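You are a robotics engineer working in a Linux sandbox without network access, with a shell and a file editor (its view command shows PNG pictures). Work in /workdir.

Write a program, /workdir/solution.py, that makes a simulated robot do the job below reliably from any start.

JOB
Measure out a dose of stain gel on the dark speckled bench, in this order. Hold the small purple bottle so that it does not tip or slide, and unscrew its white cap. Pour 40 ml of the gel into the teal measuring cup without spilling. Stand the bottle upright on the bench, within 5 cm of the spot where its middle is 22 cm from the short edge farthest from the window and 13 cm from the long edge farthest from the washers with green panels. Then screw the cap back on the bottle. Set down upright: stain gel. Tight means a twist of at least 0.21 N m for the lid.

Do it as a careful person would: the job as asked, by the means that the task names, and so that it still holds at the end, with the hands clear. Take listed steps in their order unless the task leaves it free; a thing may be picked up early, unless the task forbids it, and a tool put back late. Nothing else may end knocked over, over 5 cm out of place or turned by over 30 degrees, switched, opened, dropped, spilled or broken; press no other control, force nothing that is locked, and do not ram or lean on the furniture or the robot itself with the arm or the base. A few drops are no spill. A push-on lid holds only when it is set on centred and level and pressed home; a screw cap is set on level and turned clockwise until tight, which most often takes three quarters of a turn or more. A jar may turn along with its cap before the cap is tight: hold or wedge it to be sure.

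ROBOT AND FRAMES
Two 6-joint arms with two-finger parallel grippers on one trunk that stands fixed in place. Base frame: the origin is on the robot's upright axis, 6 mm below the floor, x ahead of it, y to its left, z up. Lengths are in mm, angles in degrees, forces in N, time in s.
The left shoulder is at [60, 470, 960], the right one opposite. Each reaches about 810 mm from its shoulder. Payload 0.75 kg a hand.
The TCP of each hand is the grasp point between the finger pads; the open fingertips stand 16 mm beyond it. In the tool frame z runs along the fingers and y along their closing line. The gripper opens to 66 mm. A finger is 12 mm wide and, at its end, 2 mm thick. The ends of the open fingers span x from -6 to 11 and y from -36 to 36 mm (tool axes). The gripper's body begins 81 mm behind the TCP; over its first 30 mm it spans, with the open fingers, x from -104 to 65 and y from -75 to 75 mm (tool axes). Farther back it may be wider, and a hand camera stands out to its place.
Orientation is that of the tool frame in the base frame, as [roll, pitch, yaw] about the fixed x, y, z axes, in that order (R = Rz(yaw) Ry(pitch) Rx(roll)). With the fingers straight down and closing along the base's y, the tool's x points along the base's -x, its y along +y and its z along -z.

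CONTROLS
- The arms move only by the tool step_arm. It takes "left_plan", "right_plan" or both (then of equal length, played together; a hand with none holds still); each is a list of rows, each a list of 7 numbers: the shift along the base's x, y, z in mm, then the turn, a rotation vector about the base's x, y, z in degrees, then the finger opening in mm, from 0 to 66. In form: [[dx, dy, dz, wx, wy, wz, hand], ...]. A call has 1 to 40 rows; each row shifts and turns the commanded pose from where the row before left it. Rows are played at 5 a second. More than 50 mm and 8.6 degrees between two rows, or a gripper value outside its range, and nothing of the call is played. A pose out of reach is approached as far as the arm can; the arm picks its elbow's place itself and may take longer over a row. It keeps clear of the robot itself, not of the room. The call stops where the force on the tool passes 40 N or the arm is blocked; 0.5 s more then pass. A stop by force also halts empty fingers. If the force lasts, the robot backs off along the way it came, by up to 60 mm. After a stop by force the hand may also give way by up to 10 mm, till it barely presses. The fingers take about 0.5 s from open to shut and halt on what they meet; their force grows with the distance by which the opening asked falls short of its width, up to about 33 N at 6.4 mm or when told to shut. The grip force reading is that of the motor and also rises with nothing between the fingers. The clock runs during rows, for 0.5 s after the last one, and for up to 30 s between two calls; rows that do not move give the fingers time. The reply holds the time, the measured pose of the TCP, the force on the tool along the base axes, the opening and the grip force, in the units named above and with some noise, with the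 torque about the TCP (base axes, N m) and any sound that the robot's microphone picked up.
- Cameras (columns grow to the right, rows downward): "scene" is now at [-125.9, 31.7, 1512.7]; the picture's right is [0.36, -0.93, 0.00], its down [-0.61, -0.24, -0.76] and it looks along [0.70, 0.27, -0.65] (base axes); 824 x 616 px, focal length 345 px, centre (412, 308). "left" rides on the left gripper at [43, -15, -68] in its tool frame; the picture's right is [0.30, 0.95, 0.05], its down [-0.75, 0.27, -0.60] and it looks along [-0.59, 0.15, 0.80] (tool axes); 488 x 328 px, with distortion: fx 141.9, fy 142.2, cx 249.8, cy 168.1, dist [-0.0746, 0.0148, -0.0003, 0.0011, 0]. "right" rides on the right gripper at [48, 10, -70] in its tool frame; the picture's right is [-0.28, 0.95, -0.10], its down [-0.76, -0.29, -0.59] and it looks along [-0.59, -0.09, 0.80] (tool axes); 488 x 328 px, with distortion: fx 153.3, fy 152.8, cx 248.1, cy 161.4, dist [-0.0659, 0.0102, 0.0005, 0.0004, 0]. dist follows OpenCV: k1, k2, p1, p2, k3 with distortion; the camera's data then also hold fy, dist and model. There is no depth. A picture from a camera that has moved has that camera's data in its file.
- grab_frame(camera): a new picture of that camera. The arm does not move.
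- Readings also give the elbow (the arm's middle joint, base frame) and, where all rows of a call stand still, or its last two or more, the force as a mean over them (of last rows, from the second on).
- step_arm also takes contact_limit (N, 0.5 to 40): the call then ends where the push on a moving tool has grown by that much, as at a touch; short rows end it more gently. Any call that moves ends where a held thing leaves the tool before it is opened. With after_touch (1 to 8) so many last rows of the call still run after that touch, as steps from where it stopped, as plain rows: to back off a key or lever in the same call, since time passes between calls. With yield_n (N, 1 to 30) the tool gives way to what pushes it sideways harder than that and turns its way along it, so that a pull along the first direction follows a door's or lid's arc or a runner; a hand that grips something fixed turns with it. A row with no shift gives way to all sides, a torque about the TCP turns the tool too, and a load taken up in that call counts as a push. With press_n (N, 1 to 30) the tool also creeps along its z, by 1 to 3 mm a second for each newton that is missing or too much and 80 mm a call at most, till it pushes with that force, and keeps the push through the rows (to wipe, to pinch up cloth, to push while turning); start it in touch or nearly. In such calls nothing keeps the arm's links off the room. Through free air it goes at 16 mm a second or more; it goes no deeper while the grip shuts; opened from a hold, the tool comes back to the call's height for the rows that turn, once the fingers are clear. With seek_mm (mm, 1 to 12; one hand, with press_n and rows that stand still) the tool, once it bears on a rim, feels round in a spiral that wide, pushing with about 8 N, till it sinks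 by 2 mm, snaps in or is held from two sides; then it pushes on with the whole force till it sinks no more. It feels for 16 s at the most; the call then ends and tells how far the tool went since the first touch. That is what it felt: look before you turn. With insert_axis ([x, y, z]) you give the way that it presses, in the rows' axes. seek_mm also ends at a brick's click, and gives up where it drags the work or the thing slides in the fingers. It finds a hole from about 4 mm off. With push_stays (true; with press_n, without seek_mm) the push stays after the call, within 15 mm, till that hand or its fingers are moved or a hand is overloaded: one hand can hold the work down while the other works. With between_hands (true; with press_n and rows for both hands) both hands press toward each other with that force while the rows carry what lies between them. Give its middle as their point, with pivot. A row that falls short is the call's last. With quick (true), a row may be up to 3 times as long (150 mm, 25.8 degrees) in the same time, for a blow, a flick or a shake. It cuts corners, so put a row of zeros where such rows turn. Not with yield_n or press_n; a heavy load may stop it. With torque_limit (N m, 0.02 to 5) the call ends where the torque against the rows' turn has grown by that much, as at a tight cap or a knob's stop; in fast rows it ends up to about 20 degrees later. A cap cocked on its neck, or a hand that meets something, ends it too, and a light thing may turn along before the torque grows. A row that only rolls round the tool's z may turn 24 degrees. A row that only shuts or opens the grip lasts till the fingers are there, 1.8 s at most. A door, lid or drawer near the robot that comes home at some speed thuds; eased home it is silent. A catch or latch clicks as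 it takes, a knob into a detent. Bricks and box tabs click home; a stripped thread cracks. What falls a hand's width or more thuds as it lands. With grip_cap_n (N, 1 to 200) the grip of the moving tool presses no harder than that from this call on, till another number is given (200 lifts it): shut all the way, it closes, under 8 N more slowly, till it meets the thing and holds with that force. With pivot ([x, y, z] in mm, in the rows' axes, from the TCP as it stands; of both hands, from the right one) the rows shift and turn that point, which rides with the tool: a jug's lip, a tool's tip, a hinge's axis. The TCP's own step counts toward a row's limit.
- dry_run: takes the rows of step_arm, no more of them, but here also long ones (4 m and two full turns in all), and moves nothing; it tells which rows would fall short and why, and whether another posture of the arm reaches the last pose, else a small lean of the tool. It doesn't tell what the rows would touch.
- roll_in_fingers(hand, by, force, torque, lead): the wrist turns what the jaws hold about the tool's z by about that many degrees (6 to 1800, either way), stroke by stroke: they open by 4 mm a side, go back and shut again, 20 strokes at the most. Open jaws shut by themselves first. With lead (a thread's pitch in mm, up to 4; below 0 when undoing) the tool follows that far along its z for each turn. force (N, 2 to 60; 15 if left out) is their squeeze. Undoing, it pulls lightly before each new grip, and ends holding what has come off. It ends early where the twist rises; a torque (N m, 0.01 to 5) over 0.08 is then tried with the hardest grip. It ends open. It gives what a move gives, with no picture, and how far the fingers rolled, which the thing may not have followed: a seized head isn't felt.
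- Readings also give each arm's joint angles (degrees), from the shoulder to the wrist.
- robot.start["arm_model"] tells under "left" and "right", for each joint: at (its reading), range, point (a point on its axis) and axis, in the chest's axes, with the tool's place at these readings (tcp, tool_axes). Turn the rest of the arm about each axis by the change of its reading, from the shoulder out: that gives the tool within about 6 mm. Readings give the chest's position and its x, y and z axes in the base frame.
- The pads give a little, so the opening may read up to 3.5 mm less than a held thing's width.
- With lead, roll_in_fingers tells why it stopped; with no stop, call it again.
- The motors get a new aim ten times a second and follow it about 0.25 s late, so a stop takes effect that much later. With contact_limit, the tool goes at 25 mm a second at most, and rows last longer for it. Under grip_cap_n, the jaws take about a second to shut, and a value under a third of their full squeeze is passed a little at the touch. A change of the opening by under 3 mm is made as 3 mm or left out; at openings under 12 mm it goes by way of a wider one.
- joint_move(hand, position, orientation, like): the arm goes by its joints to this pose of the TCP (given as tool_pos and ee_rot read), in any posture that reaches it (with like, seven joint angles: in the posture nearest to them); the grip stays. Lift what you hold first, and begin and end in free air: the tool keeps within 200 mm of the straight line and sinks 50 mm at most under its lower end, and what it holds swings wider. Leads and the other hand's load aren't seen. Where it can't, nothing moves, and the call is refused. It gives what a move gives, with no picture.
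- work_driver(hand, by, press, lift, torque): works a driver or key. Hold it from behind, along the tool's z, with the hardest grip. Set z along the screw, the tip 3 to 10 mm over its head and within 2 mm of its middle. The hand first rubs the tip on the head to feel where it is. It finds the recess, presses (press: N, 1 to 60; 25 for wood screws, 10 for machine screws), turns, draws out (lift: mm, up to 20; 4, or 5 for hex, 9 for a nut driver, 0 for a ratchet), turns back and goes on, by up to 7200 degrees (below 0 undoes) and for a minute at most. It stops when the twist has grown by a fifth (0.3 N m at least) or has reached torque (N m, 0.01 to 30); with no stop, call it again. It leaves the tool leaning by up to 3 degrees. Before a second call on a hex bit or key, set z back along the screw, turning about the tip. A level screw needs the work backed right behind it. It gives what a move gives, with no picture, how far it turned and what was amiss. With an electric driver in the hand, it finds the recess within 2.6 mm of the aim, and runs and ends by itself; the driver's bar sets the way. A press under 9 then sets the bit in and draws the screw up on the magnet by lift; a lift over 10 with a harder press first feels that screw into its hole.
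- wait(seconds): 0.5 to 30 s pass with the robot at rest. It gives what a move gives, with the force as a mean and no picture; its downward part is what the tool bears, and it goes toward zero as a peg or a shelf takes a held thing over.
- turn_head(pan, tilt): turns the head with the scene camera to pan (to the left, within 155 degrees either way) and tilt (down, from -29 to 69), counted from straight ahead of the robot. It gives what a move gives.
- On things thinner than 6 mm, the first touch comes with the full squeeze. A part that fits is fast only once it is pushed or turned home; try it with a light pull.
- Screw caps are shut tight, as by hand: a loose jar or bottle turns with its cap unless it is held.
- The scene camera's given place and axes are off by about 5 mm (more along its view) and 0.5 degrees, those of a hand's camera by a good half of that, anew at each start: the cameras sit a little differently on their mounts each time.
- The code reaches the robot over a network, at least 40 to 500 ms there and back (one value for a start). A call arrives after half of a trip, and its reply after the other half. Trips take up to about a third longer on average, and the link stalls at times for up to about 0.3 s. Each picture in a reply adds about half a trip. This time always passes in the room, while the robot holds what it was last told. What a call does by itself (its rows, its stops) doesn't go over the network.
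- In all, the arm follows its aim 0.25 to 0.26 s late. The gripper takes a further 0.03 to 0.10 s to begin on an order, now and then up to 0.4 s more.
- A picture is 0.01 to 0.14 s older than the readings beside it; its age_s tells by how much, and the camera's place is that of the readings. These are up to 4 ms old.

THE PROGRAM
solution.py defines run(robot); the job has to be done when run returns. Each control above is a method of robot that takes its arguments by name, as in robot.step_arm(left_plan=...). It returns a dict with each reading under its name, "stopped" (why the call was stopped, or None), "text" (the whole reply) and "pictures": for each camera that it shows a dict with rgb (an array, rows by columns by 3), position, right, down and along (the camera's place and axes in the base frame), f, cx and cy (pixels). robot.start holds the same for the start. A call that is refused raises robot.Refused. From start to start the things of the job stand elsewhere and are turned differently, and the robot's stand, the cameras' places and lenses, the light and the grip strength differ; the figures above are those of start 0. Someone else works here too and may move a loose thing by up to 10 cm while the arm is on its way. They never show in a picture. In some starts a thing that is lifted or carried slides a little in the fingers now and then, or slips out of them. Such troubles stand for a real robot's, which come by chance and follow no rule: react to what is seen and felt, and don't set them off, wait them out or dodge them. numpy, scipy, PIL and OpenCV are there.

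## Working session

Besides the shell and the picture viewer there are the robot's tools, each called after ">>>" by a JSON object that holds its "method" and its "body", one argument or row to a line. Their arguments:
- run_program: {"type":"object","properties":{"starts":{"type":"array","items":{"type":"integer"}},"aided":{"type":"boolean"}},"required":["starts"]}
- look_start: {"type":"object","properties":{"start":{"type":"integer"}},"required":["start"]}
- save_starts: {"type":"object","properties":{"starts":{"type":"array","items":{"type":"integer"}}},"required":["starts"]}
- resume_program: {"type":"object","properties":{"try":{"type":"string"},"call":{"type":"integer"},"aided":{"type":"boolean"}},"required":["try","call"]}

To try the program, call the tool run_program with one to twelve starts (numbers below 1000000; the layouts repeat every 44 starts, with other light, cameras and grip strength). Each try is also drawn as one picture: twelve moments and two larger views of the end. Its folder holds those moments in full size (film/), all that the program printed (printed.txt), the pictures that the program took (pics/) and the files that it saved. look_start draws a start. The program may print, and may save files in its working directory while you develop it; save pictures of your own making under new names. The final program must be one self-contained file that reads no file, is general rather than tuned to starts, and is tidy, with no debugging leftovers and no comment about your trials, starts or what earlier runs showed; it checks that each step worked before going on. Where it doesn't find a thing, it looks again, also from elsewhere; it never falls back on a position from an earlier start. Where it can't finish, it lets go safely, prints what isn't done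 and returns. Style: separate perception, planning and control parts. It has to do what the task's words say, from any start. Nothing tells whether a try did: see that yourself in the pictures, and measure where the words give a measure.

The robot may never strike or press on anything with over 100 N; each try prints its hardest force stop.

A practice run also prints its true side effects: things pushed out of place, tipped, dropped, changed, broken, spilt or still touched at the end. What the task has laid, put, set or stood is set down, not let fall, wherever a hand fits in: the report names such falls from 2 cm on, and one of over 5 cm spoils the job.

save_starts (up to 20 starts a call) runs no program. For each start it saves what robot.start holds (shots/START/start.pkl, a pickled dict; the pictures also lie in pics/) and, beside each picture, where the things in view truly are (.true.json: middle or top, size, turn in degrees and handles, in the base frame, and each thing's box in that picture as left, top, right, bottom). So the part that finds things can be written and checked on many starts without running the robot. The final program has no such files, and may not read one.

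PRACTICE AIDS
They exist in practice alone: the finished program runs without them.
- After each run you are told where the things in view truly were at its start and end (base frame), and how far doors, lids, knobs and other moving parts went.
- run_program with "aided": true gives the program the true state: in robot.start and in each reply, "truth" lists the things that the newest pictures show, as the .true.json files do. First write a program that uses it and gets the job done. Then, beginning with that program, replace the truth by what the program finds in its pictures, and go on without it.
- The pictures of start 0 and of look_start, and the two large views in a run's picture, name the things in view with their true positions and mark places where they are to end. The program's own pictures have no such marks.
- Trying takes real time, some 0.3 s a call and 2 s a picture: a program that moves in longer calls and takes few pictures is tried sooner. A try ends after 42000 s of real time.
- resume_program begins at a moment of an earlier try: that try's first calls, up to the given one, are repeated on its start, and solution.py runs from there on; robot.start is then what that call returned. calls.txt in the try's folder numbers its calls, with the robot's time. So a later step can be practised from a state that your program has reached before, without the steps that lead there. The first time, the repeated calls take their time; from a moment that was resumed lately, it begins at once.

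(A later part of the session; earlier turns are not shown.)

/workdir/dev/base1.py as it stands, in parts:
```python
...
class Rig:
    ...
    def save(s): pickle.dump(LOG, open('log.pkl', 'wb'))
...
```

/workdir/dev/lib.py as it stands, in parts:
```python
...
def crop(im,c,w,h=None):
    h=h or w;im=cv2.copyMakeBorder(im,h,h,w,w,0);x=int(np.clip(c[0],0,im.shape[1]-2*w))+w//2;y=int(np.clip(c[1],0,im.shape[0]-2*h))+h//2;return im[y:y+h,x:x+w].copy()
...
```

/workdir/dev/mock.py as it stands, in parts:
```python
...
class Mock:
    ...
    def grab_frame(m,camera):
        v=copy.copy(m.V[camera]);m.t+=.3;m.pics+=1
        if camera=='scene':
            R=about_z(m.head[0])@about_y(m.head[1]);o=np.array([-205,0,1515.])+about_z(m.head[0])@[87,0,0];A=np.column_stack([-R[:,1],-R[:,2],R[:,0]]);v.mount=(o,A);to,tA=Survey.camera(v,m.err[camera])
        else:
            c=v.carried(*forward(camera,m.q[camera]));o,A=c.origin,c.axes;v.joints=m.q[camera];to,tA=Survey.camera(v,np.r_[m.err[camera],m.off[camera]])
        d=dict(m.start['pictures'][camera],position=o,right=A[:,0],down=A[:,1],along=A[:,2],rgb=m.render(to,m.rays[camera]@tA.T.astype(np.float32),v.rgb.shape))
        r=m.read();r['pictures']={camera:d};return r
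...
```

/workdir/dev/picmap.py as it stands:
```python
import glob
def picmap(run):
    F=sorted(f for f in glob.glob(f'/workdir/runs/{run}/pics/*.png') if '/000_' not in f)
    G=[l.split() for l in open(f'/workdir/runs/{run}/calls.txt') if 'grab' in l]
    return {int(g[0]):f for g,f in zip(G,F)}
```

```bash
cd /workdir/dev; python - <<'E'
import glob
from picmap import picmap
for d in sorted(glob.glob('/workdir/runs/048_*')):
    run=d.split('/')[-1];M=picmap(run);s=''
    for l in open(d+'/calls.txt'):
        p=l.split();n=int(p[0])
        s+=M[n].split('_')[-1][0] if n in M else 'H' if 'turn_head' in l else ''
    print(run[9:],s.replace('Hs','H'))
E
python - <<'E'
from PIL import Image
Image.open('/workdir/runs/048_start396030/film.png').crop((0,0,1280,600)).save('/tmp/f.png')
E
```

```text
242042 HHHHHHHrrrrrrrHssrrrrrrrrHlllllllHssrrrllllrrsrrrrsrrsrrsrrsrrsrrsrrrrlrrrrrrrlrlrllrrrrH
264013 HHHHHHHlllllllHssllllllllllHrrrrrrrHssrrrllllrrsrrrrsrrsrrsrrsrrsrrsrrsrrrrlrrlrlrllH
286041 HHHHHHHrrrrrrrHssrrrrrrrrHlllllllHssrrrllllrrsrrrrsrrsrrsrrsrrsrrsrrsrrsrrrrlrrrrrrrlrlrllrrrrH
308006 HHHHHHHrrrrrrrHlllllllHssllllrrrrllsllllsllsllsllsllsllsllsllllrlllrlrlrlrlrrH
330022 HHHHHHHrrrrrrrHlllllllHsslllrrrrllsllllsllsllsllsllsllsllllrllrlrlrrH
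352004 HHHHHHHrrrrrrrHlllllllHsslllrrrrllsllllsllsllsllsllsllsllllrlllrlrlrrH
374017 HHHHHHHrrrrrrrHlllllllHssllllrrrrllsllllsllsllsllsllsllsllllrllrlrlrrH
396030 HHHHHHHlllllllHrrrrrrrHssrrrllllrrrsrrrrsrrsrrsrrsrrsrrsrrsrrrrlrrlrllrlrlrllH
418035 HHHHHHHrrrrrrrHlllllllHsslllrrrrlllsllllsllsllsllsllsllsllsllsllllrllrlrlrlrrH
440009 HHHHHHHlllllllHrrrrrrrHssrrrllllrrsrrrrsrrsrrsrrsrrsrrsrrsrrsrrrrlrrlrlrllH
462026 HHHHHHHlllllllHrrrrrrrHssrrrllllrrsrrrrsrrsrrsrrsrrsrrsrrsrrsrrrrlrrrlrlrlrllH
484011 HHHHHHHlllllllHrrrrrrrHssrrrrrrrllllsrrrsrrsrrsrrsrrsrrsrrsrrsrrsrrsrrrrlrrrrrrlrlrllrrrrH
```

View /workdir/runs/048_start396030/film.png

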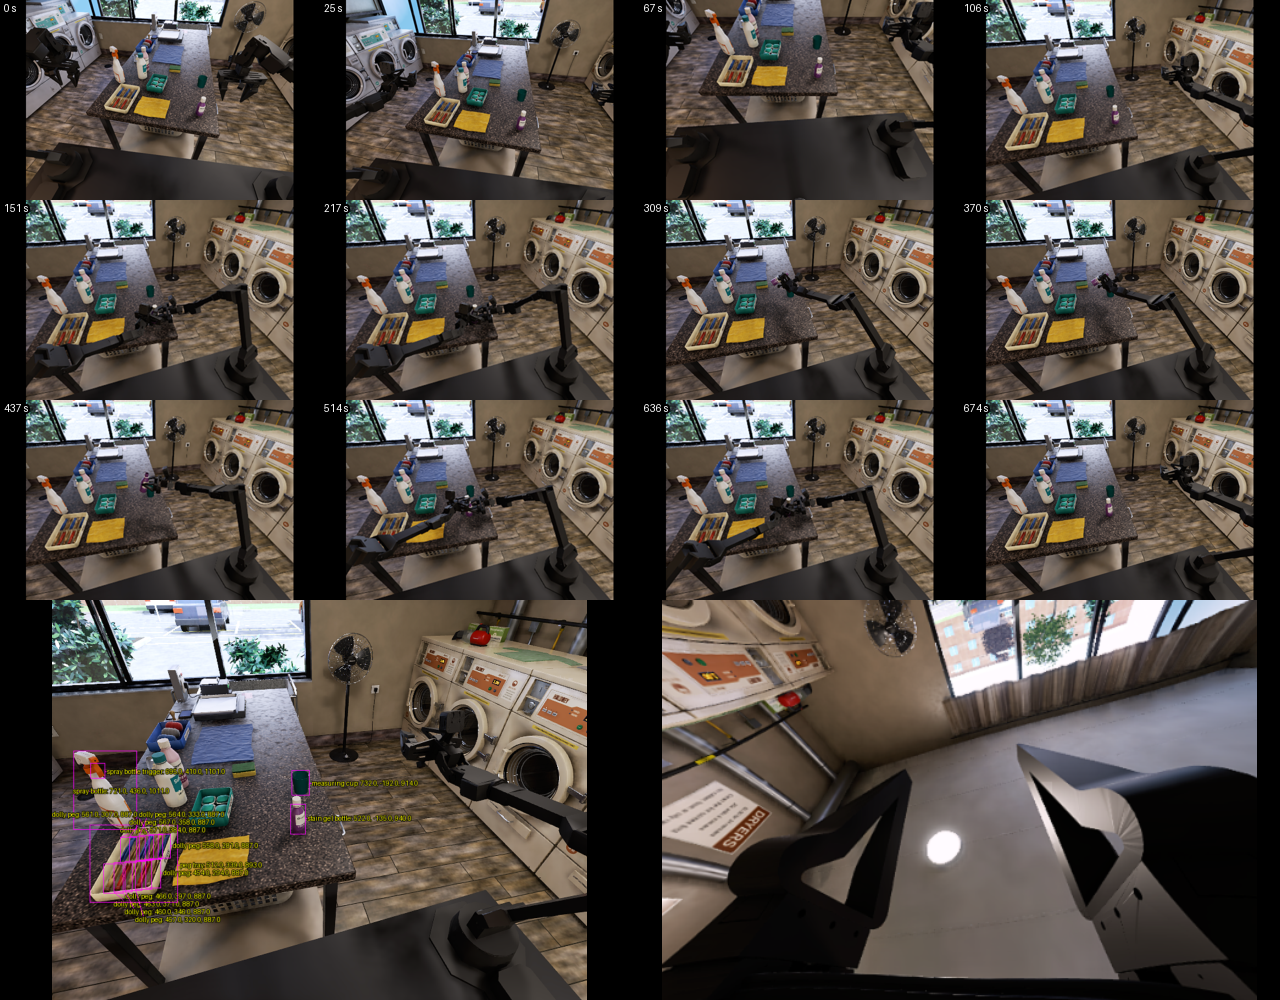

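```bash
cd /workdir; for s in 264013 308006 330022 352004 374017 396030 418035 440009 462026; do echo $s $(wc -l < runs/048_start$s/calls.txt); done | tr '\n' ';'; cmp solution.py dev/solution_v48.py && cat > solution.py <<'E'
def run(robot):
    found = {}
    for c in ('left', 'right'):
        for t in robot.grab_frame(camera=c)['truth']:
            if t['name'] == 'stain gel bottle' or t['name'] == 'lid' and t['size'][0] < 28:
                found[t['name']] = (t['centre'], t['yaw'], t['tilt'])
    print(found)
E
```

```text
264013 340;308006 273;330022 259;352004 252;374017 272;396030 321;418035 304;440009 266;462026 285;
```

>>> {"method": "resume_program", "body": {
  "try": "048_start396030",
  "call": 316,
  "aided": true
}}

```text
start 396030: the program ran to its end; ended at 665 s after 2 calls; force stops 0; side effects: none; picture: runs/049_start396030/film.png
truly, at the start (base frame, mm): stain gel bottle middle [447.0, -158.0, 940.0], turned -52.0 degrees; measuring cup middle [732.0, -192.0, 914.0], turned 121.0 degrees; folding bench top top [1235.0, 74.0, 876.0], turned -4.0 degrees; lid middle [447.0, -158.0, 996.0], turned -52.0 degrees; dolly peg middle [466.0, 397.0, 887.0], turned -7.0 degrees; dolly peg middle [463.0, 371.0, 887.0], turned -7.0 degrees; dolly peg middle [460.0, 346.0, 887.0], turned -7.0 degrees; dolly peg middle [457.0, 320.0, 887.0], turned -7.0 degrees; dolly peg middle [454.0, 294.0, 887.0], turned -7.0 degrees; peg tray middle [512.0, 339.0, 893.0], turned -7.0 degrees; dolly peg middle [571.0, 384.0, 887.0], turned 173.0 degrees; spray bottle trigger middle [695.0, 410.0, 1101.0], turned to -0.0 degrees (shut 0.0, open 20.0); dolly peg middle [567.0, 358.0, 887.0], turned 173.0 degrees; dolly peg middle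 [564.0, 333.0, 887.0], turned 173.0 degrees; dolly peg middle [561.0, 307.0, 887.0], turned 173.0 degrees; dolly peg middle [558.0, 281.0, 887.0], turned 173.0 degrees
truly, at the end (base frame, mm): stain gel bottle middle [522.0, -135.0, 940.0], turned -44.0 degrees; measuring cup middle [732.0, -192.0, 914.0], turned 121.0 degrees; folding bench top top [1235.0, 74.0, 876.0], turned -4.0 degrees; lid middle [522.0, -135.0, 996.0], turned -48.0 degrees; spray bottle trigger middle [695.0, 410.0, 1101.0], turned to -0.0 degrees (shut 0.0, open 20.0); blank card drawer middle [674.0, -195.0, 713.0], slid to 51.1 (shut 0.0, open 300.0); dolly peg middle [466.0, 397.0, 887.0], turned -7.0 degrees; dolly peg middle [463.0, 371.0, 887.0], turned -7.0 degrees; yellow cleaning cloth middle [465.0, 134.0, 877.0], its own corners [[536.0, 25.0, 878.0], [558.0, 221.0, 877.0], [400.0, 240.0, 877.0], [379.0, 45.0, 877.0]], 100% lying open; dolly peg middle [460.0, 346.0, 887.0], turned -7.0 degrees; detergent pod middle [636.0, 118.0, 889.0], turned -8.0 degrees; dolly peg middle [571.0, 384.0, 887.0], turned 173.0 degrees; spray bottle middle [721.0, 436.0, 1011.0], turned 46.0 degrees; peg tray middle [512.0, 339.0, 893.0], turned -7.0 degrees; dolly peg middle [457.0, 320.0, 887.0], turned -7.0 degrees; detergent pod middle [684.0, 108.0, 889.0], turned -5.0 degrees
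truly, parts that move: spray bottle trigger turns from 0 (shut) to 20 (open) degrees: -0 at the start, -0 to -0 on the way, -0 at the end; blank card drawer slides from 0 (shut) to 300 (open) mm: 51.1 at the start, 51.1 to 51.1 on the way, 51.1 at the end
{'stain gel bottle': ([522.0, -135.0, 940.0], -44.0, 0), 'lid': ([522.0, -135.0, 996.0], -48.0, 0)}
```

>>> {"method": "resume_program", "body": {
  "try": "048_start264013",
  "call": 335,
  "aided": true
}}

```text
start 264013: the program ran to its end; ended at 545 s after 2 calls; force stops 0; side effects: none; picture: runs/050_start264013/film.png
truly, at the start (base frame, mm): stain gel bottle middle [523.0, -114.0, 935.0], turned 164.0 degrees; measuring cup middle [510.0, -202.0, 908.0], turned -99.0 degrees; folding bench top top [1213.0, 143.0, 871.0], turned -1.0 degrees; lid middle [523.0, -114.0, 992.0], turned -120.0 degrees; dolly peg middle [414.0, 474.0, 882.0], turned 1.0 degrees; dolly peg middle [414.0, 500.0, 882.0], turned 1.0 degrees; dolly peg middle [415.0, 448.0, 882.0], turned 1.0 degrees; dolly peg middle [415.0, 422.0, 882.0], turned 1.0 degrees; dolly peg middle [416.0, 396.0, 882.0], turned 1.0 degrees; peg tray middle [467.0, 449.0, 888.0], turned 1.0 degrees; dolly peg middle [519.0, 476.0, 882.0], turned -179.0 degrees; dolly peg middle [519.0, 502.0, 882.0], turned -179.0 degrees; dolly peg middle [520.0, 450.0, 882.0], turned -179.0 degrees; spray bottle trigger middle [654.0, 501.0, 1096.0], turned to -0.0 degrees (shut 0.0, open 20.0); dolly peg middle [520.0, 424.0, 882.0], turned -179.0 degrees; dolly peg middle [521.0, 398.0, 882.0], turned -179.0 degrees
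truly, at the end (base frame, mm): stain gel bottle middle [508.0, -89.0, 935.0], turned 111.0 degrees; measuring cup middle [510.0, -202.0, 908.0], turned -99.0 degrees; folding bench top top [1213.0, 143.0, 871.0], turned -1.0 degrees; lid middle [508.0, -89.0, 991.0], turned 141.0 degrees; spray bottle trigger middle [654.0, 501.0, 1096.0], turned to -0.0 degrees (shut 0.0, open 20.0); yellow cleaning cloth middle [440.0, 159.0, 872.0], its own corners [[518.0, 54.0, 872.0], [528.0, 250.0, 872.0], [369.0, 261.0, 872.0], [359.0, 64.0, 872.0]], 100% lying open; detergent pod middle [575.0, 161.0, 884.0], turned 8.0 degrees; spray bottle middle [682.0, 478.0, 1006.0], turned -39.0 degrees; peg tray middle [467.0, 449.0, 888.0], turned 1.0 degrees; dolly peg middle [519.0, 476.0, 882.0], turned -179.0 degrees; dolly peg middle [520.0, 450.0, 882.0], turned -179.0 degrees; dolly peg middle [519.0, 502.0, 882.0], turned -179.0 degrees; dolly peg middle [414.0, 474.0, 882.0], turned 1.0 degrees; dolly peg middle [415.0, 448.0, 882.0], turned 1.0 degrees; dolly peg middle [414.0, 500.0, 882.0], turned 1.0 degrees; dolly peg middle [520.0, 424.0, 882.0], turned -179.0 degrees
truly, parts that move: spray bottle trigger turns from 0 (shut) to 20 (open) degrees: -0 at the start, -0 to -0 on the way, -0 at the end
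{'stain gel bottle': ([508.0, -89.0, 935.0], 111.0, 0), 'lid': ([508.0, -89.0, 991.0], 141.0, 0)}
```

>>> {"method": "resume_program", "body": {
  "try": "048_start308006",
  "call": 268,
  "aided": true
}}

```text
start 308006: the program ran to its end; ended at 414 s after 2 calls; force stops 0; side effects: none; picture: runs/051_start308006/film.png
truly, at the start (base frame, mm): stain gel bottle middle [459.0, 78.0, 935.0], turned -55.0 degrees; measuring cup middle [666.0, 71.0, 909.0], turned -56.0 degrees; folding bench top top [1138.0, 309.0, 871.0], turned -1.0 degrees; lid middle [459.0, 78.0, 993.0], turned 19.0 degrees; yellow cleaning cloth middle [366.0, 323.0, 872.0], its own corners [[443.0, 219.0, 873.0], [453.0, 415.0, 873.0], [294.0, 425.0, 872.0], [285.0, 229.0, 872.0]], 100% lying open; detergent pod middle [522.0, 258.0, 885.0], turned -27.0 degrees; detergent pod middle [564.0, 233.0, 885.0], turned -25.0 degrees; detergent pod middle [550.0, 302.0, 885.0], turned -31.0 degrees; pod tub middle [582.0, 256.0, 894.0], turned -29.0 degrees; dolly peg middle [334.0, 489.0, 882.0], turned 4.0 degrees; detergent pod middle [596.0, 273.0, 885.0], turned -31.0 degrees; detergent pod middle [617.0, 209.0, 885.0], turned -26.0 degrees; dolly peg middle [333.0, 515.0, 882.0], turned 4.0 degrees; dolly peg middle [439.0, 496.0, 882.0], turned -176.0 degrees; dolly peg middle [331.0, 541.0, 882.0], turned 4.0 degrees; detergent pod middle [643.0, 254.0, 885.0], turned -25.0 degrees
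truly, at the end (base frame, mm): stain gel bottle middle [457.0, 55.0, 935.0], turned -61.0 degrees; measuring cup middle [666.0, 71.0, 909.0], turned -56.0 degrees; folding bench top top [1138.0, 309.0, 871.0], turned -1.0 degrees; lid middle [457.0, 55.0, 992.0], turned -49.0 degrees; detergent pod middle [617.0, 209.0, 885.0], turned -26.0 degrees; pod tub middle [582.0, 256.0, 894.0], turned -29.0 degrees; detergent pod middle [550.0, 302.0, 885.0], turned -31.0 degrees; yellow cleaning cloth middle [366.0, 323.0, 872.0], its own corners [[443.0, 219.0, 873.0], [453.0, 415.0, 873.0], [294.0, 425.0, 872.0], [285.0, 229.0, 872.0]], 100% lying open; detergent pod middle [596.0, 273.0, 885.0], turned -31.0 degrees; detergent pod middle [643.0, 254.0, 885.0], turned -25.0 degrees; blank card drawer middle [593.0, 7.0, 709.0], slid to 50.8 (shut 0.0, open 300.0); dolly peg middle [439.0, 496.0, 882.0], turned -176.0 degrees; dolly peg middle [334.0, 489.0, 882.0], turned 4.0 degrees; dolly peg middle [437.0, 522.0, 882.0], turned -176.0 degrees; dolly peg middle [333.0, 515.0, 882.0], turned 4.0 degrees
truly, parts that move: spray bottle trigger turns from 0 (shut) to 20 (open) degrees: -0 at the start, -0 to -0 on the way, -0 at the end; blank card drawer slides from 0 (shut) to 300 (open) mm: 50.8 at the start, 50.8 to 50.8 on the way, 50.8 at the end
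{'stain gel bottle': ([457.0, 55.0, 935.0], -61.0, 0), 'lid': ([457.0, 55.0, 992.0], -49.0, 0)}
```

>>> {"method": "resume_program", "body": {
  "try": "048_start330022",
  "call": 254,
  "aided": true
}}

```text
start 330022: the program ran to its end; ended at 398 s after 2 calls; force stops 0; side effects: none; picture: runs/052_start330022/film.png
truly, at the start (base frame, mm): stain gel bottle middle [564.0, -50.0, 948.0], turned 142.0 degrees; measuring cup middle [671.0, 82.0, 921.0], turned 170.0 degrees; folding bench top top [1161.0, 287.0, 884.0], turned 7.0 degrees; yellow cleaning cloth middle [394.0, 200.0, 885.0], its own corners [[484.0, 107.0, 885.0], [468.0, 303.0, 885.0], [310.0, 292.0, 885.0], [326.0, 96.0, 885.0]], 100% lying open; lid middle [564.0, -50.0, 1005.0], turned -167.0 degrees; dolly peg middle [405.0, 375.0, 895.0], turned 36.0 degrees; dolly peg middle [390.0, 396.0, 895.0], turned 36.0 degrees; detergent pod middle [574.0, 227.0, 897.0], turned 32.0 degrees; dolly peg middle [374.0, 417.0, 895.0], turned 36.0 degrees; detergent pod middle [600.0, 182.0, 897.0], turned 36.0 degrees; dolly peg middle [359.0, 438.0, 895.0], turned 36.0 degrees
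truly, at the end (base frame, mm): stain gel bottle middle [511.0, -65.0, 948.0], turned 126.0 degrees; measuring cup middle [671.0, 82.0, 921.0], turned 170.0 degrees; folding bench top top [1161.0, 287.0, 884.0], turned 7.0 degrees; lid middle [511.0, -65.0, 1004.0], turned 167.0 degrees; detergent pod middle [600.0, 182.0, 897.0], turned 36.0 degrees; yellow cleaning cloth middle [394.0, 200.0, 885.0], its own corners [[484.0, 107.0, 885.0], [468.0, 303.0, 885.0], [310.0, 292.0, 885.0], [326.0, 96.0, 885.0]], 100% lying open; detergent pod middle [642.0, 208.0, 897.0], turned 38.0 degrees; pod tub middle [630.0, 235.0, 906.0], turned 34.0 degrees; detergent pod middle [620.0, 255.0, 897.0], turned 32.0 degrees; detergent pod middle [687.0, 245.0, 897.0], turned 37.0 degrees; detergent pod middle [658.0, 288.0, 897.0], turned 38.0 degrees; dolly peg middle [405.0, 375.0, 895.0], turned 36.0 degrees; dolly peg middle [390.0, 396.0, 895.0], turned 36.0 degrees; opened detergent bottle middle [685.0, 389.0, 983.0], turned -40.0 degrees; sponge middle [867.0, 234.0, 900.0]; dolly peg middle [374.0, 417.0, 895.0], turned 36.0 degrees
truly, parts that move: spray bottle trigger turns from 0 (shut) to 20 (open) degrees: -0 at the start, -0 to -0 on the way, -0 at the end; blank card drawer slides from 0 (shut) to 300 (open) mm: 50.7 at the start, 50.7 to 50.7 on the way, 50.7 at the end
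{'stain gel bottle': ([511.0, -65.0, 948.0], 126.0, 0), 'lid': ([511.0, -65.0, 1004.0], 167.0, 0)}
```

>>> {"method": "resume_program", "body": {
  "try": "048_start352004",
  "call": 247,
  "aided": true
}}

```text
start 352004: the program ran to its end; ended at 484 s after 2 calls; force stops 0; side effects: none; picture: runs/053_start352004/film.png
truly, at the start (base frame, mm): stain gel bottle middle [388.0, 132.0, 953.0], turned -178.0 degrees; measuring cup middle [694.0, 114.0, 927.0], turned -116.0 degrees; folding bench top top [1143.0, 360.0, 889.0], turned 1.0 degrees; lid middle [388.0, 132.0, 1010.0], turned -167.0 degrees; yellow cleaning cloth middle [371.0, 348.0, 890.0], its own corners [[452.0, 247.0, 891.0], [455.0, 443.0, 890.0], [296.0, 448.0, 890.0], [293.0, 251.0, 890.0]], 100% lying open; detergent pod middle [527.0, 360.0, 903.0], turned 47.0 degrees; detergent pod middle [564.0, 324.0, 903.0], turned 51.0 degrees; dolly peg middle [387.0, 524.0, 900.0], turned 28.0 degrees; dolly peg middle [375.0, 546.0, 900.0], turned 28.0 degrees; detergent pod middle [564.0, 400.0, 903.0], turned 48.0 degrees; pod tub middle [578.0, 383.0, 912.0], turned 50.0 degrees; dolly peg middle [363.0, 569.0, 900.0], turned 28.0 degrees; detergent pod middle [597.0, 360.0, 903.0], turned 54.0 degrees
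truly, at the end (base frame, mm): stain gel bottle middle [465.0, 81.0, 953.0], turned -175.0 degrees; measuring cup middle [694.0, 114.0, 927.0], turned -116.0 degrees; folding bench top top [1143.0, 360.0, 889.0], turned 1.0 degrees; lid middle [465.0, 81.0, 1010.0], turned 178.0 degrees; detergent pod middle [564.0, 324.0, 903.0], turned 51.0 degrees; yellow cleaning cloth middle [371.0, 348.0, 890.0], its own corners [[452.0, 247.0, 891.0], [455.0, 443.0, 890.0], [296.0, 448.0, 890.0], [293.0, 251.0, 890.0]], 100% lying open; detergent pod middle [597.0, 360.0, 903.0], turned 54.0 degrees; pod tub middle [578.0, 383.0, 912.0], turned 50.0 degrees; detergent pod middle [564.0, 400.0, 903.0], turned 48.0 degrees; blank card drawer middle [609.0, 37.0, 726.0], slid to 54.7 (shut 0.0, open 300.0); detergent pod middle [630.0, 408.0, 903.0], turned 53.0 degrees; detergent pod middle [591.0, 442.0, 903.0], turned 54.0 degrees; dolly peg middle [387.0, 524.0, 900.0], turned 28.0 degrees; dolly peg middle [375.0, 546.0, 900.0], turned 28.0 degrees; dolly peg middle [363.0, 569.0, 900.0], turned 28.0 degrees
truly, parts that move: blank card drawer slides from 0 (shut) to 300 (open) mm: 54.7 at the start, 54.7 to 54.7 on the way, 54.7 at the end
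{'stain gel bottle': ([465.0, 81.0, 953.0], -175.0, 0), 'lid': ([465.0, 81.0, 1010.0], 178.0, 0)}
```

>>> {"method": "resume_program", "body": {
  "try": "048_start374017",
  "call": 267,
  "aided": true
}}

```text
start 374017: the program ran to its end; ended at 456 s after 2 calls; force stops 0; side effects: none; picture: runs/054_start374017/film.png
truly, at the start (base frame, mm): stain gel bottle middle [508.0, -61.0, 948.0], turned -7.0 degrees; measuring cup middle [651.0, 36.0, 922.0], turned -23.0 degrees; folding bench top top [1231.0, 277.0, 884.0], turned 4.0 degrees; dolly peg middle [399.0, 474.0, 895.0], turned 17.0 degrees; dolly peg middle [407.0, 449.0, 895.0], turned 17.0 degrees; dolly peg middle [415.0, 425.0, 895.0], turned 17.0 degrees; lid middle [508.0, -61.0, 1005.0], turned 21.0 degrees; dolly peg middle [422.0, 400.0, 895.0], turned 17.0 degrees; dolly peg middle [430.0, 375.0, 895.0], turned 17.0 degrees; peg tray middle [465.0, 440.0, 902.0], turned 17.0 degrees; dolly peg middle [500.0, 505.0, 895.0], turned -163.0 degrees; dolly peg middle [507.0, 480.0, 895.0], turned -163.0 degrees; dolly peg middle [515.0, 455.0, 895.0], turned -163.0 degrees; spray bottle trigger middle [626.0, 588.0, 1110.0], turned to -0.0 degrees (shut 0.0, open 20.0); dolly peg middle [523.0, 430.0, 895.0], turned -163.0 degrees; dolly peg middle [530.0, 406.0, 895.0], turned -163.0 degrees
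truly, at the end (base frame, mm): stain gel bottle middle [572.0, -47.0, 948.0], turned 11.0 degrees; measuring cup middle [651.0, 36.0, 922.0], turned -23.0 degrees; folding bench top top [1231.0, 277.0, 884.0], turned 4.0 degrees; lid middle [572.0, -47.0, 1005.0], turned 38.0 degrees; detergent pod middle [626.0, 198.0, 898.0], turned -8.0 degrees; detergent pod middle [674.0, 187.0, 898.0], turned -6.0 degrees; yellow cleaning cloth middle [460.0, 224.0, 885.0], its own corners [[547.0, 126.0, 886.0], [539.0, 323.0, 886.0], [380.0, 319.0, 885.0], [388.0, 122.0, 885.0]], 100% lying open; pod tub middle [684.0, 215.0, 907.0], turned -10.0 degrees; detergent pod middle [732.0, 183.0, 898.0], turned -7.0 degrees; detergent pod middle [639.0, 248.0, 898.0], turned -12.0 degrees; detergent pod middle [692.0, 236.0, 898.0], turned -12.0 degrees; detergent pod middle [742.0, 234.0, 898.0], turned -6.0 degrees; dolly peg middle [430.0, 375.0, 895.0], turned 17.0 degrees; dolly peg middle [530.0, 406.0, 895.0], turned -163.0 degrees; dolly peg middle [422.0, 400.0, 895.0], turned 17.0 degrees; dolly peg middle [523.0, 430.0, 895.0], turned -163.0 degrees
truly, parts that move: spray bottle trigger turns from 0 (shut) to 20 (open) degrees: -0 at the start, -0 to -0 on the way, -0 at the end
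{'stain gel bottle': ([572.0, -47.0, 948.0], 11.0, 0), 'lid': ([572.0, -47.0, 1005.0], 38.0, 0)}
```

>>> {"method": "resume_program", "body": {
  "try": "048_start418035",
  "call": 299,
  "aided": true
}}

```text
start 418035: the program ran to its end; ended at 447 s after 2 calls; force stops 0; side effects: none; picture: runs/055_start418035/film.png
truly, at the start (base frame, mm): stain gel bottle middle [467.0, -25.0, 941.0], turned 30.0 degrees; measuring cup middle [642.0, 133.0, 915.0], turned 158.0 degrees; folding bench top top [1154.0, 417.0, 878.0], turned 6.0 degrees; lid middle [467.0, -25.0, 998.0], turned 30.0 degrees; yellow cleaning cloth middle [386.0, 334.0, 878.0], its own corners [[476.0, 240.0, 879.0], [460.0, 436.0, 879.0], [302.0, 426.0, 878.0], [317.0, 229.0, 878.0]], 100% lying open; detergent pod middle [538.0, 265.0, 891.0], turned 25.0 degrees; detergent pod middle [559.0, 217.0, 891.0], turned 29.0 degrees; detergent pod middle [587.0, 288.0, 891.0], turned 26.0 degrees; pod tub middle [594.0, 266.0, 900.0], turned 28.0 degrees; detergent pod middle [603.0, 238.0, 891.0], turned 32.0 degrees; detergent pod middle [629.0, 316.0, 891.0], turned 32.0 degrees; dolly peg middle [332.0, 534.0, 888.0], turned 10.0 degrees; detergent pod middle [652.0, 270.0, 891.0], turned 31.0 degrees
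truly, at the end (base frame, mm): stain gel bottle middle [498.0, 58.0, 941.0], turned 66.0 degrees; measuring cup middle [642.0, 133.0, 915.0], turned 158.0 degrees; folding bench top top [1154.0, 417.0, 878.0], turned 6.0 degrees; lid middle [498.0, 58.0, 998.0], turned 83.0 degrees; detergent pod middle [538.0, 265.0, 891.0], turned 25.0 degrees; pod tub middle [594.0, 266.0, 900.0], turned 28.0 degrees; detergent pod middle [587.0, 288.0, 891.0], turned 26.0 degrees; yellow cleaning cloth middle [386.0, 334.0, 878.0], its own corners [[476.0, 240.0, 879.0], [460.0, 436.0, 879.0], [302.0, 426.0, 878.0], [317.0, 229.0, 878.0]], 100% lying open; detergent pod middle [652.0, 270.0, 891.0], turned 31.0 degrees; detergent pod middle [629.0, 316.0, 891.0], turned 32.0 degrees; blank card drawer middle [652.0, 46.0, 715.0], slid to 53.6 (shut 0.0, open 300.0); sponge middle [856.0, 221.0, 894.0]
truly, parts that move: spray bottle trigger turns from 0 (shut) to 20 (open) degrees: -0 at the start, -0 to -0 on the way, -0 at the end; blank card drawer slides from 0 (shut) to 300 (open) mm: 53.6 at the start, 53.6 to 53.6 on the way, 53.6 at the end
{'stain gel bottle': ([498.0, 58.0, 941.0], 66.0, 0), 'lid': ([498.0, 58.0, 998.0], 83.0, 0)}
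```

>>> {"method": "resume_program", "body": {
  "try": "048_start440009",
  "call": 261,
  "aided": true
}}

```text
start 440009: the program ran to its end; ended at 417 s after 2 calls; force stops 0; side effects: none; picture: runs/056_start440009/film.png
truly, at the start (base frame, mm): stain gel bottle middle [495.0, -21.0, 947.0], turned 117.0 degrees; measuring cup middle [626.0, -67.0, 920.0], turned -149.0 degrees; folding bench top top [1200.0, -186.0, 883.0], turned -42.0 degrees; lid middle [495.0, -21.0, 1004.0], turned -170.0 degrees
truly, at the end (base frame, mm): stain gel bottle middle [509.0, 62.0, 947.0], turned 105.0 degrees; measuring cup middle [626.0, -67.0, 920.0], turned -149.0 degrees; folding bench top top [1200.0, -186.0, 883.0], turned -42.0 degrees; lid middle [509.0, 62.0, 1003.0], turned 131.0 degrees; detergent pod middle [686.0, 132.0, 896.0], turned -51.0 degrees; detergent pod middle [660.0, 174.0, 896.0], turned -53.0 degrees; detergent pod middle [724.0, 88.0, 896.0], turned -52.0 degrees; pod tub middle [713.0, 145.0, 905.0], turned -54.0 degrees; blank card drawer middle [625.0, -19.0, 720.0], slid to 0.0 (shut 0.0, open 300.0); detergent pod middle [733.0, 155.0, 896.0], turned -56.0 degrees; detergent pod middle [704.0, 200.0, 896.0], turned -57.0 degrees; detergent pod middle [767.0, 118.0, 896.0], turned -51.0 degrees; yellow cleaning cloth middle [626.0, 331.0, 884.0], its own corners [[616.0, 201.0, 885.0], [752.0, 343.0, 884.0], [639.0, 455.0, 884.0], [503.0, 312.0, 884.0]], 100% lying open; dolly peg middle [755.0, 495.0, 894.0], turned -55.0 degrees; dolly peg middle [776.0, 510.0, 894.0], turned -55.0 degrees; dolly peg middle [798.0, 525.0, 894.0], turned -55.0 degrees
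truly, parts that move: blank card drawer slides from 0 (shut) to 300 (open) mm: 0 at the start, 0 to 0 on the way, 0 at the end
{'stain gel bottle': ([509.0, 62.0, 947.0], 105.0, 0), 'lid': ([509.0, 62.0, 1003.0], 131.0, 0)}
```

>>> {"method": "resume_program", "body": {
  "try": "048_start462026",
  "call": 280,
  "aided": true
}}

```text
start 462026: the program ran to its end; ended at 451 s after 2 calls; force stops 0; side effects: none; picture: runs/057_start462026/film.png
truly, at the start (base frame, mm): stain gel bottle middle [412.0, 75.0, 934.0], turned -1.0 degrees; measuring cup middle [641.0, -136.0, 908.0], turned -100.0 degrees; folding bench top top [1181.0, 162.0, 870.0], turned -4.0 degrees; lid middle [412.0, 75.0, 991.0], turned -1.0 degrees; yellow cleaning cloth middle [410.0, 215.0, 871.0], its own corners [[482.0, 107.0, 872.0], [501.0, 303.0, 872.0], [344.0, 320.0, 871.0], [324.0, 124.0, 871.0]], 100% lying open; dolly peg middle [391.0, 382.0, 881.0], turned 3.0 degrees; detergent pod middle [573.0, 192.0, 884.0], turned 14.0 degrees; dolly peg middle [389.0, 408.0, 881.0], turned 3.0 degrees; detergent pod middle [584.0, 141.0, 884.0], turned 18.0 degrees; dolly peg middle [388.0, 434.0, 881.0], turned 3.0 degrees
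truly, at the end (base frame, mm): stain gel bottle middle [477.0, -65.0, 934.0], turned 3.0 degrees; measuring cup middle [641.0, -136.0, 908.0], turned -100.0 degrees; folding bench top top [1181.0, 162.0, 870.0], turned -4.0 degrees; lid middle [477.0, -65.0, 991.0], turned 5.0 degrees; spray bottle trigger middle [605.0, 514.0, 1096.0], turned to -0.0 degrees (shut 0.0, open 20.0); detergent pod middle [584.0, 141.0, 884.0], turned 18.0 degrees; spray bottle middle [642.0, 517.0, 1005.0], turned 5.0 degrees; detergent pod middle [631.0, 153.0, 884.0], turned 21.0 degrees; detergent pod middle [573.0, 192.0, 884.0], turned 14.0 degrees; dolly peg middle [491.0, 466.0, 881.0], turned -177.0 degrees; dolly peg middle [490.0, 492.0, 881.0], turned -177.0 degrees; dolly peg middle [493.0, 440.0, 881.0], turned -177.0 degrees; peg tray middle [440.0, 437.0, 888.0], turned 3.0 degrees; dolly peg middle [494.0, 414.0, 881.0], turned -177.0 degrees; lid middle [743.0, 337.0, 1061.0], turned 20.0 degrees; pod tub middle [628.0, 182.0, 893.0], turned 17.0 degrees
truly, parts that move: spray bottle trigger turns from 0 (shut) to 20 (open) degrees: -0 at the start, -0 to -0 on the way, -0 at the end
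{'stain gel bottle': ([477.0, -65.0, 934.0], 3.0, 0), 'lid': ([477.0, -65.0, 991.0], 5.0, 0)}
```

```bash
cd /workdir; tail -40 runs/048_start330022/calls.txt | awk '{if(p)printf "%s:%.1f ", $1, $2-p; p=$2}'
```

```text
221:3.4 222:0.8 223:1.2 224:3.2 225:0.7 226:1.8 227:3.3 228:0.8 229:1.6 230:3.2 231:1.8 232:3.2 233:0.8 234:1.6 235:3.2 236:0.8 237:1.8 238:3.2 239:0.8 240:1.6 241:1.8 242:1.8 243:2.0 244:1.3 245:1.6 246:1.8 247:1.3 248:0.9 249:3.1 250:1.1 251:0.9 252:0.8 253:1.2 254:1.8 255:1.2 256:1.2 257:4.0 258:1.1 259:0.1 
```

```bash
cd /workdir; cat > solution.py <<'E'
def run(robot):
    found = {k: robot.start[k] for k in ('right_moment', 'right_grip_width', 'right_ee_rot')}
    for c in ('left', 'right'):
        for t in robot.grab_frame(camera=c)['truth']:
            if t['name'] == 'stain gel bottle' or t['name'] == 'lid' and t['size'][0] < 28:
                found[t['name']] = (t['centre'], t['yaw'], t['tilt'])
    print(found)
E
```

```text
(no output)
```

>>> {"method": "resume_program", "body": {
  "try": "048_start330022",
  "call": 237,
  "aided": true
}}

```text
start 330022: the program ran to its end; ended at 371 s after 2 calls; force stops 0; side effects: stain bottle is still touched; stain bottle/cap is still touched; picture: runs/058_start330022/film.png
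truly, at the start (base frame, mm): stain gel bottle middle [564.0, -50.0, 948.0], turned 142.0 degrees; measuring cup middle [671.0, 82.0, 921.0], turned 170.0 degrees; folding bench top top [1161.0, 287.0, 884.0], turned 7.0 degrees; yellow cleaning cloth middle [394.0, 200.0, 885.0], its own corners [[484.0, 107.0, 885.0], [468.0, 303.0, 885.0], [310.0, 292.0, 885.0], [326.0, 96.0, 885.0]], 100% lying open; lid middle [564.0, -50.0, 1005.0], turned -167.0 degrees; dolly peg middle [405.0, 375.0, 895.0], turned 36.0 degrees; dolly peg middle [390.0, 396.0, 895.0], turned 36.0 degrees; detergent pod middle [574.0, 227.0, 897.0], turned 32.0 degrees; dolly peg middle [374.0, 417.0, 895.0], turned 36.0 degrees; detergent pod middle [600.0, 182.0, 897.0], turned 36.0 degrees; dolly peg middle [359.0, 438.0, 895.0], turned 36.0 degrees
truly, at the end (base frame, mm): stain gel bottle middle [516.0, -60.0, 948.0], turned 127.0 degrees; measuring cup middle [671.0, 82.0, 921.0], turned 170.0 degrees; folding bench top top [1161.0, 287.0, 884.0], turned 7.0 degrees; lid middle [517.0, -60.0, 1005.0], turned -162.0 degrees; detergent pod middle [600.0, 182.0, 897.0], turned 36.0 degrees; yellow cleaning cloth middle [394.0, 200.0, 885.0], its own corners [[484.0, 107.0, 885.0], [468.0, 303.0, 885.0], [310.0, 292.0, 885.0], [326.0, 96.0, 885.0]], 100% lying open; detergent pod middle [574.0, 227.0, 897.0], turned 32.0 degrees; detergent pod middle [642.0, 208.0, 897.0], turned 38.0 degrees; pod tub middle [630.0, 235.0, 906.0], turned 34.0 degrees; detergent pod middle [620.0, 255.0, 897.0], turned 32.0 degrees; detergent pod middle [687.0, 245.0, 897.0], turned 37.0 degrees; detergent pod middle [658.0, 288.0, 897.0], turned 38.0 degrees
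truly, parts that move: spray bottle trigger turns from 0 (shut) to 20 (open) degrees: -0 at the start, -0 to -0 on the way, -0 at the end; blank card drawer slides from 0 (shut) to 300 (open) mm: 50.7 at the start, 50.7 to 50.7 on the way, 50.7 at the end
{'right_moment': [-0.08, 0.01, 0.04], 'right_grip_width': 22.7, 'right_ee_rot': [-150.4, 89.5, -60.6], 'stain gel bottle': ([516.0, -60.0, 948.0], 127.0, 0), 'lid': ([517.0, -60.0, 1005.0], -162.0, 0)}
```

>>> {"method": "resume_program", "body": {
  "try": "048_start330022",
  "call": 238,
  "aided": true
}}

```text
start 330022: the program ran to its end; ended at 375 s after 2 calls; force stops 0; side effects: stain bottle is still touched; stain bottle/cap is still touched; picture: runs/059_start330022/film.png
truly, at the start (base frame, mm): stain gel bottle middle [564.0, -50.0, 948.0], turned 142.0 degrees; measuring cup middle [671.0, 82.0, 921.0], turned 170.0 degrees; folding bench top top [1161.0, 287.0, 884.0], turned 7.0 degrees; yellow cleaning cloth middle [394.0, 200.0, 885.0], its own corners [[484.0, 107.0, 885.0], [468.0, 303.0, 885.0], [310.0, 292.0, 885.0], [326.0, 96.0, 885.0]], 100% lying open; lid middle [564.0, -50.0, 1005.0], turned -167.0 degrees; dolly peg middle [405.0, 375.0, 895.0], turned 36.0 degrees; dolly peg middle [390.0, 396.0, 895.0], turned 36.0 degrees; detergent pod middle [574.0, 227.0, 897.0], turned 32.0 degrees; dolly peg middle [374.0, 417.0, 895.0], turned 36.0 degrees; detergent pod middle [600.0, 182.0, 897.0], turned 36.0 degrees; dolly peg middle [359.0, 438.0, 895.0], turned 36.0 degrees
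truly, at the end (base frame, mm): stain gel bottle middle [514.0, -62.0, 948.0], turned 127.0 degrees; measuring cup middle [671.0, 82.0, 921.0], turned 170.0 degrees; folding bench top top [1161.0, 287.0, 884.0], turned 7.0 degrees; lid middle [514.0, -62.0, 1004.0], turned 169.0 degrees; detergent pod middle [600.0, 182.0, 897.0], turned 36.0 degrees; yellow cleaning cloth middle [394.0, 200.0, 885.0], its own corners [[484.0, 107.0, 885.0], [468.0, 303.0, 885.0], [310.0, 292.0, 885.0], [326.0, 96.0, 885.0]], 100% lying open; detergent pod middle [574.0, 227.0, 897.0], turned 32.0 degrees; detergent pod middle [642.0, 208.0, 897.0], turned 38.0 degrees; pod tub middle [630.0, 235.0, 906.0], turned 34.0 degrees; detergent pod middle [620.0, 255.0, 897.0], turned 32.0 degrees; detergent pod middle [687.0, 245.0, 897.0], turned 37.0 degrees; detergent pod middle [658.0, 288.0, 897.0], turned 38.0 degrees
{'right_moment': [-0.26, 0.25, 0.55], 'right_grip_width': 21.4, 'right_ee_rot': [-177.8, 88.6, -146.5], 'stain gel bottle': ([514.0, -62.0, 948.0], 127.0, 0), 'lid': ([514.0, -62.0, 1004.0], 168.0, 0)}
```

```bash
cd /workdir; cp dev/solution_v48.py solution.py; cmp solution.py runs/048_start484011/solution.py && echo "identical to the tested file"; python -c "import solution; print(solution.run)"; grep -c -i "truth\|pickle\|imwrite" solution.py
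```

```text
identical to the tested file
<function run at 0x7f1e68716de0>
0
```

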